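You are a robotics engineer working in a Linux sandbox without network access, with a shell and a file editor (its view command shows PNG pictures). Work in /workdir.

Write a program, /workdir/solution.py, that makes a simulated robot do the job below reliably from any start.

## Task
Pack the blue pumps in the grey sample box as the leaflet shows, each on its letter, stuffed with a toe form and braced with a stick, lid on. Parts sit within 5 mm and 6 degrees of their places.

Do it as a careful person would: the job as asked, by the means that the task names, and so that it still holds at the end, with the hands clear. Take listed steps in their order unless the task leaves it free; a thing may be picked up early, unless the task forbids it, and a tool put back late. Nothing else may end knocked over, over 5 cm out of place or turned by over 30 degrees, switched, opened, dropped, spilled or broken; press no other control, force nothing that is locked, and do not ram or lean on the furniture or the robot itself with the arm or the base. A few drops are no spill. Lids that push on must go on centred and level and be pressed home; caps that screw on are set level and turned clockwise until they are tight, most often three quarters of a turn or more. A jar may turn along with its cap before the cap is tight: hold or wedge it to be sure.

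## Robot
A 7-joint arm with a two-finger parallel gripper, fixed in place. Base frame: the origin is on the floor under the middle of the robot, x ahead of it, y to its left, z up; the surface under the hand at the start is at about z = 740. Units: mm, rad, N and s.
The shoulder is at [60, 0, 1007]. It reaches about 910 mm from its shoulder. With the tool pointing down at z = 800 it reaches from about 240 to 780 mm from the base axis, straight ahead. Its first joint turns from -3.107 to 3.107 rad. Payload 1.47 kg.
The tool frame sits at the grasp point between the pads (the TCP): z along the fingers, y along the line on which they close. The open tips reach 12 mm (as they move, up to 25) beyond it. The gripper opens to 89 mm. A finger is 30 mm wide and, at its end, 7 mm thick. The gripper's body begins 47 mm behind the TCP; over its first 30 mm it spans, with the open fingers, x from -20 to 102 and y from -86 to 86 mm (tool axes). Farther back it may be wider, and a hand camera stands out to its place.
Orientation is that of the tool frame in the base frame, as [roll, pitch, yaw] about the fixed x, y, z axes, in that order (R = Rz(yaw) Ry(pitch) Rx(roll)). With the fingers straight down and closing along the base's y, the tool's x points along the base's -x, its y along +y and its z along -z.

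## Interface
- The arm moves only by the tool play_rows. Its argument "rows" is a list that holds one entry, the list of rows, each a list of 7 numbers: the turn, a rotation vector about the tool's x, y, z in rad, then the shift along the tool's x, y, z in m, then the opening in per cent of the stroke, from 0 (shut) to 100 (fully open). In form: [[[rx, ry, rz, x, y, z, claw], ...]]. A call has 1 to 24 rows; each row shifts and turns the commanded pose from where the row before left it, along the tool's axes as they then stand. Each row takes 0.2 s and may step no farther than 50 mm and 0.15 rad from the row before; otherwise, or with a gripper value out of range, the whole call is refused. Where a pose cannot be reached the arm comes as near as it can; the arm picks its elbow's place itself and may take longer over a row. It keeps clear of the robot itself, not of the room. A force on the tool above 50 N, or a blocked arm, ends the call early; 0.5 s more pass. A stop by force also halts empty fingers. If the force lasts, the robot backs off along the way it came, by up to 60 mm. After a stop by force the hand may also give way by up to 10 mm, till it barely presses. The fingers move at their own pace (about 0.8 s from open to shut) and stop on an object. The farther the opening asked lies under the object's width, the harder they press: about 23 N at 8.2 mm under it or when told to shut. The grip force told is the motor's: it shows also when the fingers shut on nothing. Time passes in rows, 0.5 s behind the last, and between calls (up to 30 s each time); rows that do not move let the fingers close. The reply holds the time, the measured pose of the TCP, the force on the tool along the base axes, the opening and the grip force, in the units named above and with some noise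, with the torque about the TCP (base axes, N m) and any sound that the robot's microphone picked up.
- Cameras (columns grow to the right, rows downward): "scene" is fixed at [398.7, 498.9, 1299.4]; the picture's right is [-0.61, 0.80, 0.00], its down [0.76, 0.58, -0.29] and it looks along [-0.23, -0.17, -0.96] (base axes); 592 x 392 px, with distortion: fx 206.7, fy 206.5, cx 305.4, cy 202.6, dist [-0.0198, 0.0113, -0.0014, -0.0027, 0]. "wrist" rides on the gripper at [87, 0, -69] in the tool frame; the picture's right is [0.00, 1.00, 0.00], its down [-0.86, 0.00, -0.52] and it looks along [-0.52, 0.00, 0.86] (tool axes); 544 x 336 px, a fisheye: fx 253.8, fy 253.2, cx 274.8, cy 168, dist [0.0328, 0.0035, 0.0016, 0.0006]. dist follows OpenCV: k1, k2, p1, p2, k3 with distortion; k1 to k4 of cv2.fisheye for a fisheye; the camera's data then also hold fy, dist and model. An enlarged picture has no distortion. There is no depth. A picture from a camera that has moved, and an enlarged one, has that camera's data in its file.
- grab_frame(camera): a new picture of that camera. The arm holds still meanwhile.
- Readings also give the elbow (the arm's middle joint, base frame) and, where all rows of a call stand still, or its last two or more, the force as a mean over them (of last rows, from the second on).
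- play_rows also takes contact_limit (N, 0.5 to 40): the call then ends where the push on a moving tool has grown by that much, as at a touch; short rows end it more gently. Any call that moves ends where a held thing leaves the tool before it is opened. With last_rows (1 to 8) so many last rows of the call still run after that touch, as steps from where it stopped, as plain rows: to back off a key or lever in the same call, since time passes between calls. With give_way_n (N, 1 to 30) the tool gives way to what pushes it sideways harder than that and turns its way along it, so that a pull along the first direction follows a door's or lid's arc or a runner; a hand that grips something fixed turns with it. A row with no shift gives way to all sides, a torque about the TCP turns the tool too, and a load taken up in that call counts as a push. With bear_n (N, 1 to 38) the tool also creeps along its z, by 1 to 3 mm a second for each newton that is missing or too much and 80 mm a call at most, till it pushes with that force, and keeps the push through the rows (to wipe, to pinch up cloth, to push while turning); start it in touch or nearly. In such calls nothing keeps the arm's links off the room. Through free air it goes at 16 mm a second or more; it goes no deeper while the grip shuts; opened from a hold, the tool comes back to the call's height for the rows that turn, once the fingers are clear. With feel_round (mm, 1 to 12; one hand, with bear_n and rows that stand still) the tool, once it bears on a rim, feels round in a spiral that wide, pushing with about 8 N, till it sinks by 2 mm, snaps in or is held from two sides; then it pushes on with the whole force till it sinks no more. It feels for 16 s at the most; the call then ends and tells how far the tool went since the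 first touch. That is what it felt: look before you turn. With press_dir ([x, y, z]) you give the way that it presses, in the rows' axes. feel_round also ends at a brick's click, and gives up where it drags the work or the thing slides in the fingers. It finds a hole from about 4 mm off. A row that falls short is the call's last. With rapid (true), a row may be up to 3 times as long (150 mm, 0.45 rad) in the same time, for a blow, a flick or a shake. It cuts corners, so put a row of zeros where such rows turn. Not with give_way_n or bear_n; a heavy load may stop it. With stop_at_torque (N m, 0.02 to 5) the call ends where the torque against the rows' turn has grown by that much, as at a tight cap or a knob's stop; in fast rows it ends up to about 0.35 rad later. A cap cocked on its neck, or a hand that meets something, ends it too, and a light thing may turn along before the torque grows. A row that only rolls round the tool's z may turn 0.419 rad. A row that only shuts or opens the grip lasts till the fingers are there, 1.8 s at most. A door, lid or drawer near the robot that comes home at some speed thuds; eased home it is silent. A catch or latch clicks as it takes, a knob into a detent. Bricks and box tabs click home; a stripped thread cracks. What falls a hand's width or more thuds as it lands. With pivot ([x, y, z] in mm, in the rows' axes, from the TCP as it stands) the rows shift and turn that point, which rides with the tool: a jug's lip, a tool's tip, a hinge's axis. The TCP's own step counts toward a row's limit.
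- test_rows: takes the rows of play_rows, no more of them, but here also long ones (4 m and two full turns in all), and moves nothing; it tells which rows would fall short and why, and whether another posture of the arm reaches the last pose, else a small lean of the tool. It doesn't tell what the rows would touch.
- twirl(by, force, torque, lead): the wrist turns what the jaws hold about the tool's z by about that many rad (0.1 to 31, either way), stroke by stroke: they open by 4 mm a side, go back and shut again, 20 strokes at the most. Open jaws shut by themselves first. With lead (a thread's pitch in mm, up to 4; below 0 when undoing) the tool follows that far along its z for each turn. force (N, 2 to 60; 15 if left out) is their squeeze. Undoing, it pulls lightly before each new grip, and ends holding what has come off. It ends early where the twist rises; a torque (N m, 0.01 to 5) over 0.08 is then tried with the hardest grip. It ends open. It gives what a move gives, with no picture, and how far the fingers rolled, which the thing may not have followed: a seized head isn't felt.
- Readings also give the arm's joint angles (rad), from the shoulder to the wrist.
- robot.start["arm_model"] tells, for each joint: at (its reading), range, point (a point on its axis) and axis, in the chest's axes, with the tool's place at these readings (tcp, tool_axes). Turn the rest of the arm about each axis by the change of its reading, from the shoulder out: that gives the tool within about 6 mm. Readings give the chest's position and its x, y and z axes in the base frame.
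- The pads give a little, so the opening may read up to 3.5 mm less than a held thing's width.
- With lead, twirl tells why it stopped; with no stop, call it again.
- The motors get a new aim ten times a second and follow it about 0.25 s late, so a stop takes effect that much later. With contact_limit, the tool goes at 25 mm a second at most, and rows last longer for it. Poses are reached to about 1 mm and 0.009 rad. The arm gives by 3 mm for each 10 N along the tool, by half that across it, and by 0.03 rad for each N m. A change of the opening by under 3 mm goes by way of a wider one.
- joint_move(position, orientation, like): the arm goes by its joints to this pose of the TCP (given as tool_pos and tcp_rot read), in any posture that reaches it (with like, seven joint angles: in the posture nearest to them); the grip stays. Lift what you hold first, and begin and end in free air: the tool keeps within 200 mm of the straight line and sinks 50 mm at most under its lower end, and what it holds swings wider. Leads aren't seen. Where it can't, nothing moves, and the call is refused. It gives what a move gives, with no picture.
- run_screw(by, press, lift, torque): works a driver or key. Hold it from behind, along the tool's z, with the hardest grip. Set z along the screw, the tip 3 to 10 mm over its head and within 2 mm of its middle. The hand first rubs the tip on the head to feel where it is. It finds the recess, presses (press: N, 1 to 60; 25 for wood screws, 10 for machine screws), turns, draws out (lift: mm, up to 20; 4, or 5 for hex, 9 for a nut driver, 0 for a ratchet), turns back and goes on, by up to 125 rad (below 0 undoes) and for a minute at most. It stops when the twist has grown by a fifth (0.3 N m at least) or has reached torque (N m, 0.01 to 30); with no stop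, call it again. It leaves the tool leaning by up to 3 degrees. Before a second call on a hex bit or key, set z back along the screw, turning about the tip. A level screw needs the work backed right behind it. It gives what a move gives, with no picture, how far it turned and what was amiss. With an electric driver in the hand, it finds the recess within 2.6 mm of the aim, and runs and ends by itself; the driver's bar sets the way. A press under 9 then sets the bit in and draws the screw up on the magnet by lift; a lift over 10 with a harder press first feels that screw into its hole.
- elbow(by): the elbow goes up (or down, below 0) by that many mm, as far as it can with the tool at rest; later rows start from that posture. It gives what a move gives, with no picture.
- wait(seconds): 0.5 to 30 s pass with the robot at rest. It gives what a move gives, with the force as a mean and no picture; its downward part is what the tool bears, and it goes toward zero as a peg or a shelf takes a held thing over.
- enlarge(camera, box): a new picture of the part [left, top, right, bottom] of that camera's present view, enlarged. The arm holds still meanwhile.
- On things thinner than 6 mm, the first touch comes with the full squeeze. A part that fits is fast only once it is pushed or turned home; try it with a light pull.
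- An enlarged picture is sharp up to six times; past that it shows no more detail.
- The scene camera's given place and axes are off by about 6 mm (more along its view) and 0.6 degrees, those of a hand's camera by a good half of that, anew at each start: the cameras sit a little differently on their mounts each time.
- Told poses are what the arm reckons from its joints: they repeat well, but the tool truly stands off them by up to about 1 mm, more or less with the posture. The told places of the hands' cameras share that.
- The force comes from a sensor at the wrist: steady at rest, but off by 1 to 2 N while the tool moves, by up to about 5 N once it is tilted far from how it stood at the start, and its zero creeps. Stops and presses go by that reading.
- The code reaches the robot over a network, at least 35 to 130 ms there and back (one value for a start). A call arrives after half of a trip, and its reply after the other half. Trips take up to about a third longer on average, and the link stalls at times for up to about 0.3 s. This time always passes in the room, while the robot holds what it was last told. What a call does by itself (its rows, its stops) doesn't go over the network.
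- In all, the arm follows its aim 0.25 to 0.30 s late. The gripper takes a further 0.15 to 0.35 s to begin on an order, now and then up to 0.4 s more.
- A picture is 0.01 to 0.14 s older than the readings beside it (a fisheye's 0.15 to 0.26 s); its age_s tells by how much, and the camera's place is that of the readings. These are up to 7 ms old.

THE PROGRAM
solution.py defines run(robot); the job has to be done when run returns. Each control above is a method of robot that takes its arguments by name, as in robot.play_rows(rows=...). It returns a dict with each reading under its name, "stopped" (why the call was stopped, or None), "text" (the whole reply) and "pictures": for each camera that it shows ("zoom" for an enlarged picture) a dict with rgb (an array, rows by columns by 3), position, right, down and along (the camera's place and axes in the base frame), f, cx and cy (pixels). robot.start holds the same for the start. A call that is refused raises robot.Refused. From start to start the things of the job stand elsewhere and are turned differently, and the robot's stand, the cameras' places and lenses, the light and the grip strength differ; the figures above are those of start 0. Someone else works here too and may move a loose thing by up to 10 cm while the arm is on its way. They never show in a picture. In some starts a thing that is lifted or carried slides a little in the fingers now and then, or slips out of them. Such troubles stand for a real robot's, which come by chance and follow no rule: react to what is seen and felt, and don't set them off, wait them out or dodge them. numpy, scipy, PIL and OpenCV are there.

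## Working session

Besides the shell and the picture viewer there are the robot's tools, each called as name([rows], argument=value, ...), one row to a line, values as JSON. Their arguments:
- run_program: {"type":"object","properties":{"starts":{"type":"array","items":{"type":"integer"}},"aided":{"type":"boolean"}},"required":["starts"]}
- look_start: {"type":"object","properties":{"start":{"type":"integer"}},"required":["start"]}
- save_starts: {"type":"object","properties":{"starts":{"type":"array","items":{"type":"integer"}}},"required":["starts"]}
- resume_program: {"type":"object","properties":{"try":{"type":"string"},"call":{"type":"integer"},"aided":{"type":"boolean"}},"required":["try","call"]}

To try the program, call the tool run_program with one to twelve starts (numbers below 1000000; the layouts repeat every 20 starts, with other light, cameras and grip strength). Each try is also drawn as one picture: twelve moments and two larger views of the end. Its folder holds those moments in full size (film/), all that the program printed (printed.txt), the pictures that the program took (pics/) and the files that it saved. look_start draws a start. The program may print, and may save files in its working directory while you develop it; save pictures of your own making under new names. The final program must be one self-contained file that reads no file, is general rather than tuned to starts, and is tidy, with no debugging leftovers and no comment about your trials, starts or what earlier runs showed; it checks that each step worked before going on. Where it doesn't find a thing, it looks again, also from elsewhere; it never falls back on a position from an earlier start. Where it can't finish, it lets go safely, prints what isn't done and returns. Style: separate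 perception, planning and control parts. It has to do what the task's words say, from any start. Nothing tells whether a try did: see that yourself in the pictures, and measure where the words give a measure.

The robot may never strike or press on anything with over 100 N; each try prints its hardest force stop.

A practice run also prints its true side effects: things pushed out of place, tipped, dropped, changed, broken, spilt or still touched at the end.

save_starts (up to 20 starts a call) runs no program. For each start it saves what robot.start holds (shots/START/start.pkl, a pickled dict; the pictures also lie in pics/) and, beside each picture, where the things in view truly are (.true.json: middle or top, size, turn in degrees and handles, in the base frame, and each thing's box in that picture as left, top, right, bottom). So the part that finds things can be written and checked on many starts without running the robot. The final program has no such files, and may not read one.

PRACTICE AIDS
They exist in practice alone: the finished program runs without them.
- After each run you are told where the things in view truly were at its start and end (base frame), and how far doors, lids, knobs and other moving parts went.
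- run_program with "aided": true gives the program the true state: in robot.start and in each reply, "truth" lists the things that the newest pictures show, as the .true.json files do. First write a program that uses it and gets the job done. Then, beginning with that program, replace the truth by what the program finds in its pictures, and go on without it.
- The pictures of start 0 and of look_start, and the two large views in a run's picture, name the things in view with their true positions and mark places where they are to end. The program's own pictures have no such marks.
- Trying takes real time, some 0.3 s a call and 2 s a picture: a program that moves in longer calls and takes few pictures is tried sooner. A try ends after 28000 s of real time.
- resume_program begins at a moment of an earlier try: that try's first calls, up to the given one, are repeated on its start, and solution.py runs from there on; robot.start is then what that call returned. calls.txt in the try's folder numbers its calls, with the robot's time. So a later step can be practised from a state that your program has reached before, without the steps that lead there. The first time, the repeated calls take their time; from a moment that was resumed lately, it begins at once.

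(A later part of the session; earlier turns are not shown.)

View /workdir/dev/v/a.png

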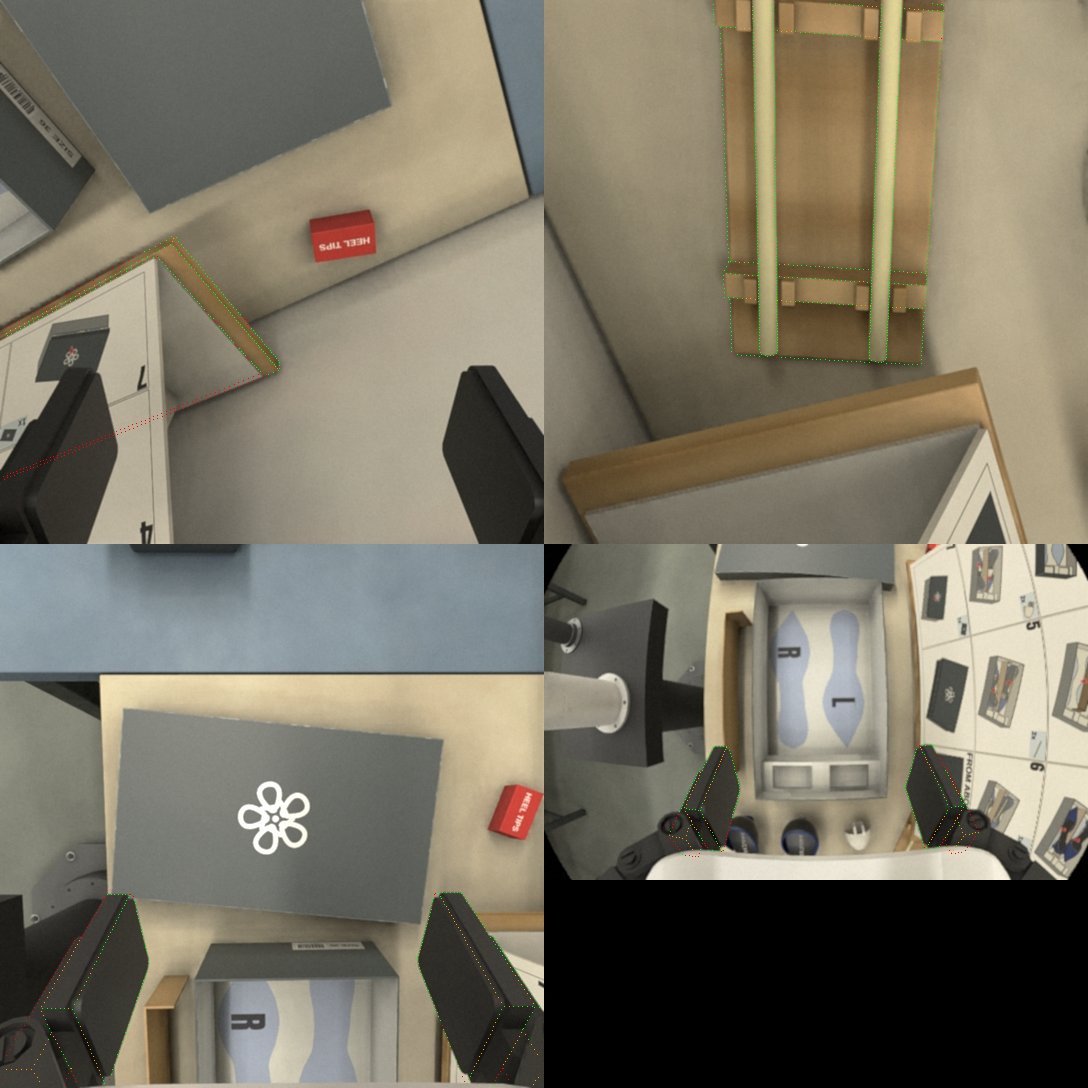

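```bash
cd /workdir; ls; ls dev dev/src runs; cat dev/src/*.py
```

```text
dev
pics
runs
shots
solution.py
start0
dev:
ba.py
cal_005.pkl
cam.py
e1.py
e2.py
e3.py
e4.py
f_box.py
f_form.py
f_leaf.py
f_shoe.py
f_st.py
lib0.py
m.py
mont.py
off.py
pts_005.npy
shoe.npy
src
t1.py
t2.py
truth.txt
v

dev/src:
10_geometry.py
20_mesh.py
30_vision.py

runs:
002_start1
003_start18
004_start16
005_start16
006_start16
007_start16
"""Packs a pair of pumps into the sample box in the leaflet's order.

Divider, pumps, toe forms, sticks, carton and sachet, lid.  Every part is found by fitting a
coloured model of it to the edges in wrist-camera pictures: before it is gripped, while it
is held, and after it was put down.  Units are mm, rad and N; poses are 4 x 4 matrices.
"""
import itertools

import cv2
import numpy as np
from scipy.spatial.transform import Rotation

# ======================================================================================
# Geometry
# ======================================================================================

rad = np.radians
UP = np.array([0.0, 0.0, 1.0])


def shift(x=0.0, y=0.0, z=0.0):
    pose = np.eye(4)
    pose[:3, 3] = x, y, z
    return pose


def turn(x=0.0, y=0.0, z=0.0):
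    """The pose that turns by this rotation vector."""
    pose = np.eye(4)
    pose[:3, :3] = cv2.Rodrigues(np.array([x, y, z], float))[0]
    return pose


def motion(step):
    """The pose for a shift and a rotation vector, given as six numbers."""
    return shift(*step[:3]) @ turn(*step[3:])


def inverse(pose):
    return np.linalg.inv(pose)


def carry(pose, points):
    return np.asarray(points, float) @ pose[:3, :3].T + pose[:3, 3]


def unit(vectors):
    vectors = np.asarray(vectors, float)
    return vectors / (np.linalg.norm(vectors, axis=-1, keepdims=True) + 1e-12)


def wrap(angle):
    return (angle + np.pi) % (2 * np.pi) - np.pi


def heading(pose):
    return np.arctan2(pose[1, 0], pose[0, 0])


def tilt(pose):
    return np.arccos(np.clip(pose[2, 2], -1, 1))


def rotation_vector(pose):
    return Rotation.from_matrix(pose[:3, :3]).as_rotvec()


def gap(a, b):
    """Distance and angle between two poses."""
    between = inverse(a) @ b
    return np.linalg.norm(between[:3, 3]), np.linalg.norm(rotation_vector(between))


def blend(a, b, share):
    """The pose this share of the way from a to b."""
    pose = a @ turn(*rotation_vector(inverse(a) @ b) * share)
    pose[:3, 3] = a[:3, 3] + (b[:3, 3] - a[:3, 3]) * share
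    return pose


def raised(pose, by):
    return shift(z=by) @ pose


def at_height(pose, z):
    return raised(pose, z - pose[2, 3])


# ======================================================================================
# Models of the parts and of the hand
# ======================================================================================

COLOURS = {
    "table": (200, 185, 150), "charcoal": (85, 88, 86), "rim": (110, 113, 110),
    "lining": (165, 162, 150), "floor": (205, 200, 182), "print": (165, 170, 190),
    "kraft": (150, 110, 62), "cut": (205, 160, 100), "blue": (35, 52, 112),
    "black": (48, 46, 44), "white": (238, 235, 226), "pulp": (222, 216, 204),
    "cane": (210, 198, 135), "wood": (165, 122, 72), "red": (175, 35, 32),
    "band": (70, 140, 200), "hand": (42, 40, 36), "ground": (85, 88, 78),
    "steel": (110, 135, 160), "green": (105, 140, 100), "paper": (225, 220, 200),
}
COLOUR_INDEX = {name: index for index, name in enumerate(COLOURS)}
PALETTE = np.array(list(COLOURS.values()), np.float32)


def sheet(grid, colours, closed=False):
    """Triangles between the rows of a grid of points; one colour, or one for each strip."""
    grid = np.asarray(grid, float)
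    if closed:
        grid = np.concatenate([grid, grid[:, :1]], axis=1)
    if isinstance(colours, str):
        colours = [colours] * (len(grid) - 1)
    pieces = []
    for low, high, colour in zip(grid, grid[1:], colours):
        pieces.append((np.stack([low[:-1], low[1:], high[1:]], axis=1), colour))
        pieces.append((np.stack([low[:-1], high[1:], high[:-1]], axis=1), colour))
    return pieces


def fan(ring, colour):
    """Triangles that fill a convex ring of points."""
    ring = np.asarray(ring, float)
    return [(np.stack([np.broadcast_to(ring[0], ring[2:].shape), ring[1:-1], ring[2:]], 1), colour)]


def rectangle(x0, x1, y0, y1, z):
    return np.array([(x0, y0, z), (x1, y0, z), (x1, y1, z), (x0, y1, z)], float)


def centred(length, width, z, x=0.0, y=0.0):
    return rectangle(x - length / 2, x + length / 2, y - width / 2, y + width / 2, z)


def tube(rings, colour, end_colour=None):
    """A closed solid through a series of convex rings."""
    return (sheet(rings, colour, closed=True) + fan(rings[0], colour)
            + fan(rings[-1], end_colour or colour))


def block(x0, x1, y0, y1, z0, z1, colour, top=None):
    return tube([rectangle(x0, x1, y0, y1, z0), rectangle(x0, x1, y0, y1, z1)], colour, top)


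def moved(pieces, pose):
    return [(carry(pose, triangles), colour) for triangles, colour in pieces]


class Shape:
    """A coloured triangle mesh with the edges at which a picture of it may show a step."""

    def __init__(self, pieces):
        triangles = np.concatenate([piece for piece, _ in pieces])
        colours = np.concatenate([[COLOUR_INDEX[c]] * len(piece) for piece, c in pieces])
        normals = np.cross(triangles[:, 1] - triangles[:, 0], triangles[:, 2] - triangles[:, 0])
        self.kept = np.linalg.norm(normals, axis=1) > 1e-6
        self.triangles, self.colours = triangles[self.kept], colours[self.kept]
        self.corners = self.triangles.reshape(-1, 3)
        _, label = np.unique(self.corners.round(3) + 0.0, axis=0, return_inverse=True)
        label = label.ravel()
        sides = {}
        for face, k in itertools.product(range(len(self.triangles)), range(3)):
            a, b, c = (3 * face + (k + i) % 3 for i in range(3))
            sides.setdefault(frozenset((label[a], label[b])), []).append((a, b, c, face))
        # For each edge: its ends, then the far corner of the face on either side.
        self.edges = np.array([(*uses[0][:3], uses[-1][2]) for uses in sides.values()])
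        faces = np.array([(uses[0][3], uses[-1][3]) for uses in sides.values()])
        normals = unit(normals[self.kept])
        creased = np.abs(np.sum(normals[faces[:, 0]] * normals[faces[:, 1]], axis=1)) < 0.6
        self.marked = creased | (self.colours[faces[:, 0]] != self.colours[faces[:, 1]])
        self.low, self.high = self.corners.min(axis=0), self.corners.max(axis=0)
        self.middle = (self.low + self.high) / 2
        self.radius = np.linalg.norm(self.corners - self.middle, axis=1).max()


# ======================================================================================
# Perception: cameras and model fitting
# ======================================================================================

# Brightness and two colour differences; the colour differences count more, since shade
# changes them less.
OPPONENT = np.array([[1 / 3, 1 / 3, 1 / 3], [1.6, -1.6, 0.0], [-0.8, -0.8, 1.6]], np.float32)


class View:
    """One picture with its camera."""

    def __init__(self, picture, mount=np.zeros(6)):
        self.rgb = np.asarray(picture["rgb"])
        self.told = shift(*picture["position"])
        axes = np.array([picture["right"], picture["down"], picture["along"]], float).T
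        self.told[:3, :3] = Rotation.from_matrix(axes).as_matrix()
        self.focal = np.array([picture["f"], picture.get("fy", picture["f"])], float)
        self.centre = np.array([picture["cx"], picture["cy"]], float) - 0.5
        self.fisheye = picture["dist"] if picture.get("model") == "fisheye" else None
        self.size = np.array(self.rgb.shape[1::-1])
        self.cues = cv2.GaussianBlur(self.rgb.astype(np.float32), (0, 0), 0.7) @ OPPONENT.T
        self.hand = []
        self.remount(mount)

    def remount(self, mount):
        self.pose = self.told @ motion(mount)
        self.origin = self.pose[:3, 3]

    def _bend(self, angle):
        square = angle * angle
        k1, k2, k3, k4 = self.fisheye
        return 1 + square * (k1 + square * (k2 + square * (k3 + square * k4)))

    def pixels_of(self, local):
        """Pixels of points that are given in the camera's own axes."""
        if self.fisheye is None:
            flat = local[..., :2] / np.maximum(local[..., 2:], 1e-3)
        else:
            radius = np.linalg.norm(local[..., :2], axis=-1, keepdims=True) + 1e-9
            angle = np.arctan2(radius, local[..., 2:])
            flat = local[..., :2] / radius * angle * self._bend(angle)
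        return flat * self.focal + self.centre

    def project(self, points):
        return self.pixels_of((np.asarray(points, float) - self.origin) @ self.pose[:3, :3])

    def rays(self, pixels):
        flat = (np.asarray(pixels, float) - self.centre) / self.focal
        if self.fisheye is None:
            local = np.concatenate([flat, np.ones_like(flat[..., :1])], axis=-1)
        else:
            bent = np.linalg.norm(flat, axis=-1, keepdims=True) + 1e-9
            angle = bent
            for _ in range(8):
                angle = bent / self._bend(angle)
            local = np.concatenate([flat / bent * np.sin(angle), np.cos(angle)], axis=-1)
        return unit(local) @ self.pose[:3, :3].T

    def on_plane(self, pixels, z):
        rays = self.rays(pixels)
        return self.origin + rays * (z - self.origin[2]) / np.minimum(rays[..., 2:], -1e-3)

    def shows(self, pixels, margin=3):
        inside = np.all((pixels > margin) & (pixels < self.size - 1 - margin), axis=-1)
        if self.fisheye is not None:
            inside &= np.linalg.norm(pixels - self.centre, axis=-1) < 0.49 * self.size[0]
        return inside

    def read(self, pixels, image=None):
        """The picture's values at a two-dimensional array of pixels."""
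        pixels = np.clip(pixels, -1e4, 1e4).astype(np.float32)
        return cv2.remap(self.cues if image is None else image, pixels[..., 0], pixels[..., 1],
                         cv2.INTER_LINEAR, borderMode=cv2.BORDER_REPLICATE)


def cast(origin, rays, scene):
    """Depth, colour and number of the first of the scene's (shape, pose) that each ray meets."""
    depth = np.full(len(rays), np.inf)
    colour = np.full(len(rays), COLOUR_INDEX["table"])
    owner = np.full(len(rays), -1)
    for number, (shape, pose) in enumerate(scene):
        eye = (origin - pose[:3, 3]) @ pose[:3, :3]
        local = rays @ pose[:3, :3]
        reach = shape.middle - eye
        near = np.flatnonzero(reach @ reach - np.maximum(local @ reach, 0) ** 2 < shape.radius ** 2)
        if not len(near):
            continue
        a, b, c = (shape.triangles - eye).transpose(1, 0, 2)
        volume = np.sum(a * np.cross(b, c), axis=1)
        walls = [np.cross(p, q).T * np.sign(volume) for p, q in ((a, b), (b, c), (c, a))]
        for part in np.array_split(near, 1 + len(near) * len(volume) // 400000):
            u, v, w = (local[part] @ wall for wall in walls)
            with np.errstate(divide="ignore", invalid="ignore"):
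                hits = np.where((u >= 0) & (v >= 0) & (w > 0), np.abs(volume) / (u + v + w), np.inf)
            first = hits.argmin(axis=1)
            found = hits[np.arange(len(part)), first]
            closer = found < depth[part]
            part = part[closer]
            depth[part], colour[part], owner[part] = found[closer], shape.colours[first[closer]], number
    return depth, colour, owner


class Outline:
    """Points on the edges of a shape that one view should show, and the steps found near them."""

    def __init__(self, view, shape, pose, others, reach, count=260):
        self.view = view
        a, b, left, right = shape.corners[shape.edges.T]
        eye = carry(inverse(pose), view.origin)
        across = np.cross(a - eye, b - eye)
        folds = np.sum(across * (left - eye), axis=1) * np.sum(across * (right - eye), axis=1) > 0
        facing = unit(np.cross(b - a, left - a))
        hollow = np.sum(facing * unit(right - a), axis=1) * np.sign(np.sum(facing * (eye - a), axis=1))
        edges = np.flatnonzero(folds | (shape.marked & (hollow < 0.02)))
        lengths = np.linalg.norm(np.cross(unit(a - eye), unit(b - eye)), axis=1)[edges]
        ends = np.cumsum(lengths)
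        spacing = max(ends[-1] / (2.5 * count), 3 / view.focal[0])
        stations = np.arange(spacing / 2, ends[-1], spacing)
        slot = np.searchsorted(ends, stations)
        self.edges, self.shares = edges[slot], ((ends[slot] - stations) / lengths[slot])[:, None]
        along = (b - a)[self.edges]
        self.points = a[self.edges] + along * self.shares
        world = carry(pose, self.points)
        self.pixels = view.project(world)
        tangents = unit(view.project(carry(pose, self.points + 0.2 * unit(along))) - self.pixels)
        self.normals = tangents @ np.array([[0.0, 1.0], [-1.0, 0.0]])
        self.depths = np.linalg.norm(world - view.origin, axis=1)
        self._keep(view.shows(self.pixels))
        scene = [(shape, pose), *view.hand, *others]
        self._keep(cast(view.origin, view.rays(self.pixels), scene)[0] > self.depths - 1.0)
        self._predict_steps(scene)
        self._measure_steps(reach)

    def _keep(self, chosen):
        for name in ("edges", "shares", "points", "pixels", "normals", "depths"):
            setattr(self, name, getattr(self, name)[chosen])

    def _predict_steps(self, scene):
        """Drops points next to something in front, and notes the colours to either side."""
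        view = self.view
        sides = self.pixels + np.array([-3.5, -1.0, 1.0, 3.5])[:, None, None] * self.normals
        depth, colour, owner = (values.reshape(4, -1) for values in
                                cast(view.origin, view.rays(sides.reshape(-1, 2)), scene))
        clear = ~np.any((owner > 0) & (depth < self.depths - 4), axis=0)
        clear &= np.any(owner[1:3] == 0, axis=0)
        self._keep(clear)
        self.steps = (PALETTE[colour[2]] - PALETTE[colour[1]])[clear] @ OPPONENT.T
        self.plain = np.linalg.norm(self.steps, axis=1) < 18

    def _measure_steps(self, reach):
        """For each point, how well the picture shows its step at each offset across the edge."""
        self.scales = self.view.focal[0] / self.depths
        self.strength = np.zeros((0, 3))
        self.offsets = np.arange(-1.0, 2.0)
        if not len(self.points):
            return
        half = int(np.clip(reach * np.median(self.scales), 3, 90))
        self.offsets = np.arange(-half, half + 1.0)
        line = self.pixels[:, None] + np.arange(-half - 1, half + 2)[:, None] * self.normals[:, None]
        tangents = self.normals[:, None, ::-1] * (1, -1)
        profile = sum(self.view.read(line + k * tangents) for k in (-1.5, 0, 1.5)) / 3
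        slope = profile[:, 2:] - profile[:, :-2]
        expected = np.linalg.norm(self.steps, axis=1, keepdims=True)
        signed = np.einsum("nkc,nc->nk", slope, unit(self.steps))
        signed *= np.clip(signed / (np.linalg.norm(slope, axis=2) + 1e-6) / 0.6, 0, 1)
        response = np.where(self.plain[:, None], np.linalg.norm(slope, axis=2), signed.clip(0))
        response *= self.view.shows(line[:, 1:-1], 1)
        self.strength = response ** 2 / (response ** 2 + (6 + 0.07 * expected) ** 2)
        self.response = response
        self.weights = np.where(self.plain, 0.4, 1.0)

    def match(self, width):
        """Each point's offset in pixels to its best step within about this width, and its worth."""
        if not len(self.points):
            return np.zeros(0), np.zeros(0)
        low, mid, high = self.response[:, :-2], self.response[:, 1:-1], self.response[:, 2:]
        spread = np.maximum(width * self.scales, 1.2)[:, None]
        worth = self.strength[:, 1:-1] * ((mid >= low) & (mid > high))
        best = np.argmax(worth * np.exp(-0.5 * (self.offsets[1:-1] / spread) ** 2), axis=1)
        low, mid, high, worth = (v[np.arange(len(best)), best] for v in (low, mid, high, worth))
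        fine = np.clip(0.5 * (low - high) / np.minimum(low - 2 * mid + high, -1e-6), -0.5, 0.5)
        return self.offsets[1:-1][best] + fine, worth * (worth > 0.2)

    def slide(self, pose, mount=np.eye(4)):
        """How far, in pixels across their edges, the points lie from where they were laid out."""
        local = carry(inverse(self.view.pose @ mount) @ pose, self.points)
        return np.sum((self.view.pixels_of(local) - self.pixels) * self.normals, axis=1)
```

```bash
cd /workdir; cat dev/off.py; cat dev/lib0.py; cat dev/m.py
```

```text
"offline helpers on top of src"
import sys,glob,json,pickle,os
for f in sorted(glob.glob('/workdir/dev/src/*.py')): exec(compile(open(f).read(),f,'exec'))
def save(n,im): cv2.imwrite(f'/workdir/dev/v/{n}.png',np.ascontiguousarray(im[:,:,::-1]) if im.ndim==3 else im)
def pic(path):
    c=json.load(open(path[:-4]+'.json')); c['rgb']=cv2.imread(path)[:,:,::-1].copy(); return c
def calviews(n='005'):
    C=pickle.load(open(f'/workdir/dev/cal_{n}.pkl','rb')); V={}
    for k,c in C.items():
        d=dict(c); d.update(position=c['p'],right=c['R'][0],down=c['R'][1],along=c['R'][2],cx=c['cx']+.5,cy=c['cy']+.5); V[k]=View(d)
    return V
def draw(view,items,others=(),sc=1,width=1.5,crop=False):
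    im=cv2.resize(view.rgb,None,fx=sc,fy=sc,interpolation=cv2.INTER_CUBIC); P=[]
    for i,(s,p) in enumerate(items):
        o=Outline(view,s,p,[x for j,x in enumerate(items) if j!=i]+list(others),4); off,w=o.match(width)
        for q,a,b,pl,k in zip(o.pixels,off,w,o.plain,o.scales):
            col=(0,255,0) if b>0 and abs(a)<max(1.2,k*.8) else ((255,160,0) if pl else (255,0,0))
            u,v=((q+.5)*sc).astype(int); im[v:v+1+(sc>1),u:u+1+(sc>1)]=col
        P.append(o.pixels)
    if crop:
        P=np.vstack(P)*sc
        if len(P):
            c=(P.min(0)+P.max(0))/2; h=int((P.max(0)-P.min(0)).max()/2+12); im=cv2.resize(cv2.getRectSubPix(im,(2*h,2*h),tuple(map(float,np.round(c)+.5))),(crop,crop),interpolation=cv2.INTER_AREA)
        else: im=cv2.resize(im,(crop,crop))
    return im
def grid(ims,cols):
    H=max(i.shape[0] for i in ims);W=max(i.shape[1] for i in ims)
    ims=[cv2.copyMakeBorder(i,0,H-i.shape[0],0,W-i.shape[1],0) for i in ims]
    while len(ims)%cols: ims.append(np.zeros_like(ims[0]))
    return np.vstack([np.hstack(ims[r:r+cols]) for r in range(0,len(ims),cols)])
def shapefit(build,x0,sig,views,others=(),widths=(4,3,2,1.5,1,1,.8),verbose=True,count=400):
    "build(x)->list of (pieces,pose)"
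    x=np.array(x0,float); x0=x.copy(); sig=np.broadcast_to(np.array(sig,float),x.shape)
    for wd in widths:
        items=[(Shape(p),T) for p,T in build(x)]
        O=[(i,Outline(v,s,T,[y for j,y in enumerate(items) if j!=i]+list(others),wd*2.5,count)) for v in views for i,(s,T) in enumerate(items)]
        O=[(i,o) for i,o in O if len(o.points)]
        M=[o.match(wd) for _,o in O]
        off=np.concatenate([m[0]/o.scales for m,(_,o) in zip(M,O)]); w=np.concatenate([m[1]*o.weights for m,(_,o) in zip(M,O)])
        def sl(x):
            B=build(x); cs=[np.concatenate([q for q,_ in p])[items[i][0].kept].reshape(-1,3) for i,(p,T) in enumerate(B)]; r=[]
            for i,o in O:
                e=items[i][0].edges[o.edges]; P=cs[i][e[:,0]]*(1-o.shares)+cs[i][e[:,1]]*o.shares
                r.append(np.sum((o.view.project(carry(B[i][1],P))-o.pixels)*o.normals,1)/o.scales)
            return np.concatenate(r)
        J=np.stack([sl(x+np.eye(len(x))[k]*sig[k]*.01)/.01 for k in range(len(x))],1); d=np.zeros(len(x))
        for it in range(8):
            r=off-J@d; ww=w/(1+(r/(wd*.5))**2)**2/.7**2
            d=np.linalg.solve(J.T@(J*ww[:,None])+np.eye(len(x)),J.T@(ww*off)-(x-x0)/sig)
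        x=x+d*sig
        if verbose: print(wd,len(off),'med',np.median(np.abs(off[w>0])).round(2),'inl',np.mean((np.abs(off)<1)&(w>0)).round(2))
    return x
np.set_printoptions(suppress=True,linewidth=200,precision=2)
import numpy as np, cv2, json
from scipy.spatial.transform import Rotation as Rot
def Rz(a): return Rot.from_euler('z',a).as_matrix()
def Ry(a): return Rot.from_euler('y',a).as_matrix()
def Rx(a): return Rot.from_euler('x',a).as_matrix()
D=np.radians
def down(yaw,lean=0.0):
    "tool down, camera looks toward heading yaw; lean>0 tips the fingers toward the heading"
    return Rz(yaw)@Ry(-lean)@np.diag([-1.,1,-1])
class Arm:
    def __init__(s,robot):
        s.r=robot; s.last=robot.start; s.claw=min(100,robot.start['gripper_width']/0.89); s.truth={}
        s.upd(robot.start)
    def upd(s,r):
        if 'tool_pos' in r:
            s.last=r; s.p=np.array(r['tool_pos'],float); s.R=Rot.from_euler('xyz',r['tcp_rot']).as_matrix()
        return r
    def rows(s,way,step=40,ang=0.13):
        p,R=s.p,s.R; out=[]
        for w in way:
            p1,R1=np.array(w[0],float),w[1]
            if len(w)>2: s.claw=w[2]
            rv=Rot.from_matrix(R.T@R1).as_rotvec()
            n=max(1,int(np.ceil(np.linalg.norm(p1-p)/step)),int(np.ceil(np.linalg.norm(rv)/ang)))
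            dR=Rot.from_rotvec(rv/n).as_matrix(); dp=(p1-p)/n
            for i in range(n):
                out.append([*map(float,rv/n),*map(float,R.T@dp/1000),float(s.claw)]); R=R@dR
            p=p1
        return out
    def go(s,*way,step=40,ang=0.13,**kw):
        rows=s.rows(way,step,ang)
        for i in range(0,len(rows),24):
            r=s.upd(s.r.play_rows(rows=[rows[i:i+24]],**kw))
            if r['stopped']: print('STOP',r['stopped']); break
        e=s.p-np.array(way[-1][0]); 
        print('go',np.round(s.p,1),'err',np.round(e,1),round(float(np.linalg.norm(Rot.from_matrix(s.R.T@way[-1][1]).as_rotvec())),3),'F',r['ft_force'],'T',r['torque'],'w',r['gripper_width'],r['grip_force'],'q',r['joint angles'])
        return r
    def grip(s,c,n=1):
        s.claw=c
        r=s.upd(s.r.play_rows(rows=[[[0,0,0,0,0,0,c]]*n])); print('grip',c,r['gripper_width'],r['grip_force'],r['ft_force'],r['stopped']); return r
    def pic(s,cam='wrist'):
        return s.r.grab_frame(camera=cam)
    def zoom(s,pt,half,cam='wrist',pic=None):
        c=pic or s.pic(cam)['pictures'][cam]
        u,v=proj(c,np.array(pt,float)[None])[0]; H,W=c['rgb'].shape[:2]
        h=half*H/W
        u=np.clip(u,half,W-half); v=np.clip(v,h,H-h)
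        return s.r.enlarge(camera=cam,box=[int(u-half),int(v-h),int(u+half),int(v+h)])
def proj(c,P):
    d=np.asarray(P,float)-np.array(c['position']); x=d@np.array(c['right']); y=d@np.array(c['down']); z=d@np.array(c['along'])
    m=c.get('model'); fy=c.get('fy',c['f'])
    if m=='fisheye':
        r=np.hypot(x,y)+1e-9; th=np.arctan2(r,z); k=c['dist']; t2=th*th
        td=th*(1+t2*(k[0]+t2*(k[1]+t2*(k[2]+t2*k[3])))); a,b=x/r*td,y/r*td
    else:
        a,b=x/z,y/z
        if m=='radial':
            k1,k2,p1,p2,k3=c['dist']; r2=a*a+b*b; g=1+r2*(k1+r2*(k2+r2*k3))
            a,b=a*g+2*p1*a*b+p2*(r2+2*a*a),b*g+p1*(r2+2*b*b)+2*p2*a*b
    return np.stack([c['cx']+c['f']*a,c['cy']+fy*b],-1)
CAM=np.array([87.,0,-69]); CAL=np.array([-0.5174,0,0.8557])
def view_pose(target,yaw,elev,dist):
    "tool pose for camera looking at target, heading yaw, looking down by elev"
    R=down(yaw,D(58.84)-elev)
    return np.array(target)-dist*(R@CAL)-R@CAM,R
def home(a,p,yaw):
    q1=np.arctan2(p[1],p[0]-60); q7=(q1-yaw+2*np.pi)%(2*np.pi)-np.pi
    e=Rot.from_matrix(down(yaw)).as_euler('xyz')
    r=a.upd(a.r.joint_move(position=[float(v) for v in p],orientation=[float(v) for v in e],like=[float(q1),-0.2,0,2.0,0,1.3,float(q7)])); print('home',r['tool_pos'],r['joint angles'],r['stopped']); return r
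def shot(a,target,yaw,elev,dist,half,off=0):
    "camera aimed a bit so target lies above the fingers"
    p,R=view_pose(target,D(yaw),D(elev),dist)
    p=p+R@np.array([-0.8557,0,-0.5174])*off
    a.go((p,R)); a.r.wait(seconds=0.5); c=a.pic()['pictures']['wrist']
    for h in np.atleast_1d(half): a.zoom(target,h,pic=c)
    return c
import sys,cv2,numpy as np,glob
# usage: m.py out cols scale files...
out,cols,sc=sys.argv[1],int(sys.argv[2]),float(sys.argv[3])
ims=[]
for f in sys.argv[4:]:
    im=cv2.imread(f); im=cv2.resize(im,None,fx=sc,fy=sc,interpolation=cv2.INTER_CUBIC if sc>1 else cv2.INTER_AREA)
    cv2.putText(im,f.split('/')[-1][:-4],(4,14),0,.5,(0,255,255),1)
    ims.append(im)
H=max(i.shape[0] for i in ims);W=max(i.shape[1] for i in ims)
ims=[cv2.copyMakeBorder(i,0,H-i.shape[0],0,W-i.shape[1],0) for i in ims]
while len(ims)%cols: ims.append(np.zeros_like(ims[0]))
cv2.imwrite('/workdir/dev/v/'+out+'.png',np.vstack([np.hstack(ims[r:r+cols]) for r in range(0,len(ims),cols)]))
```

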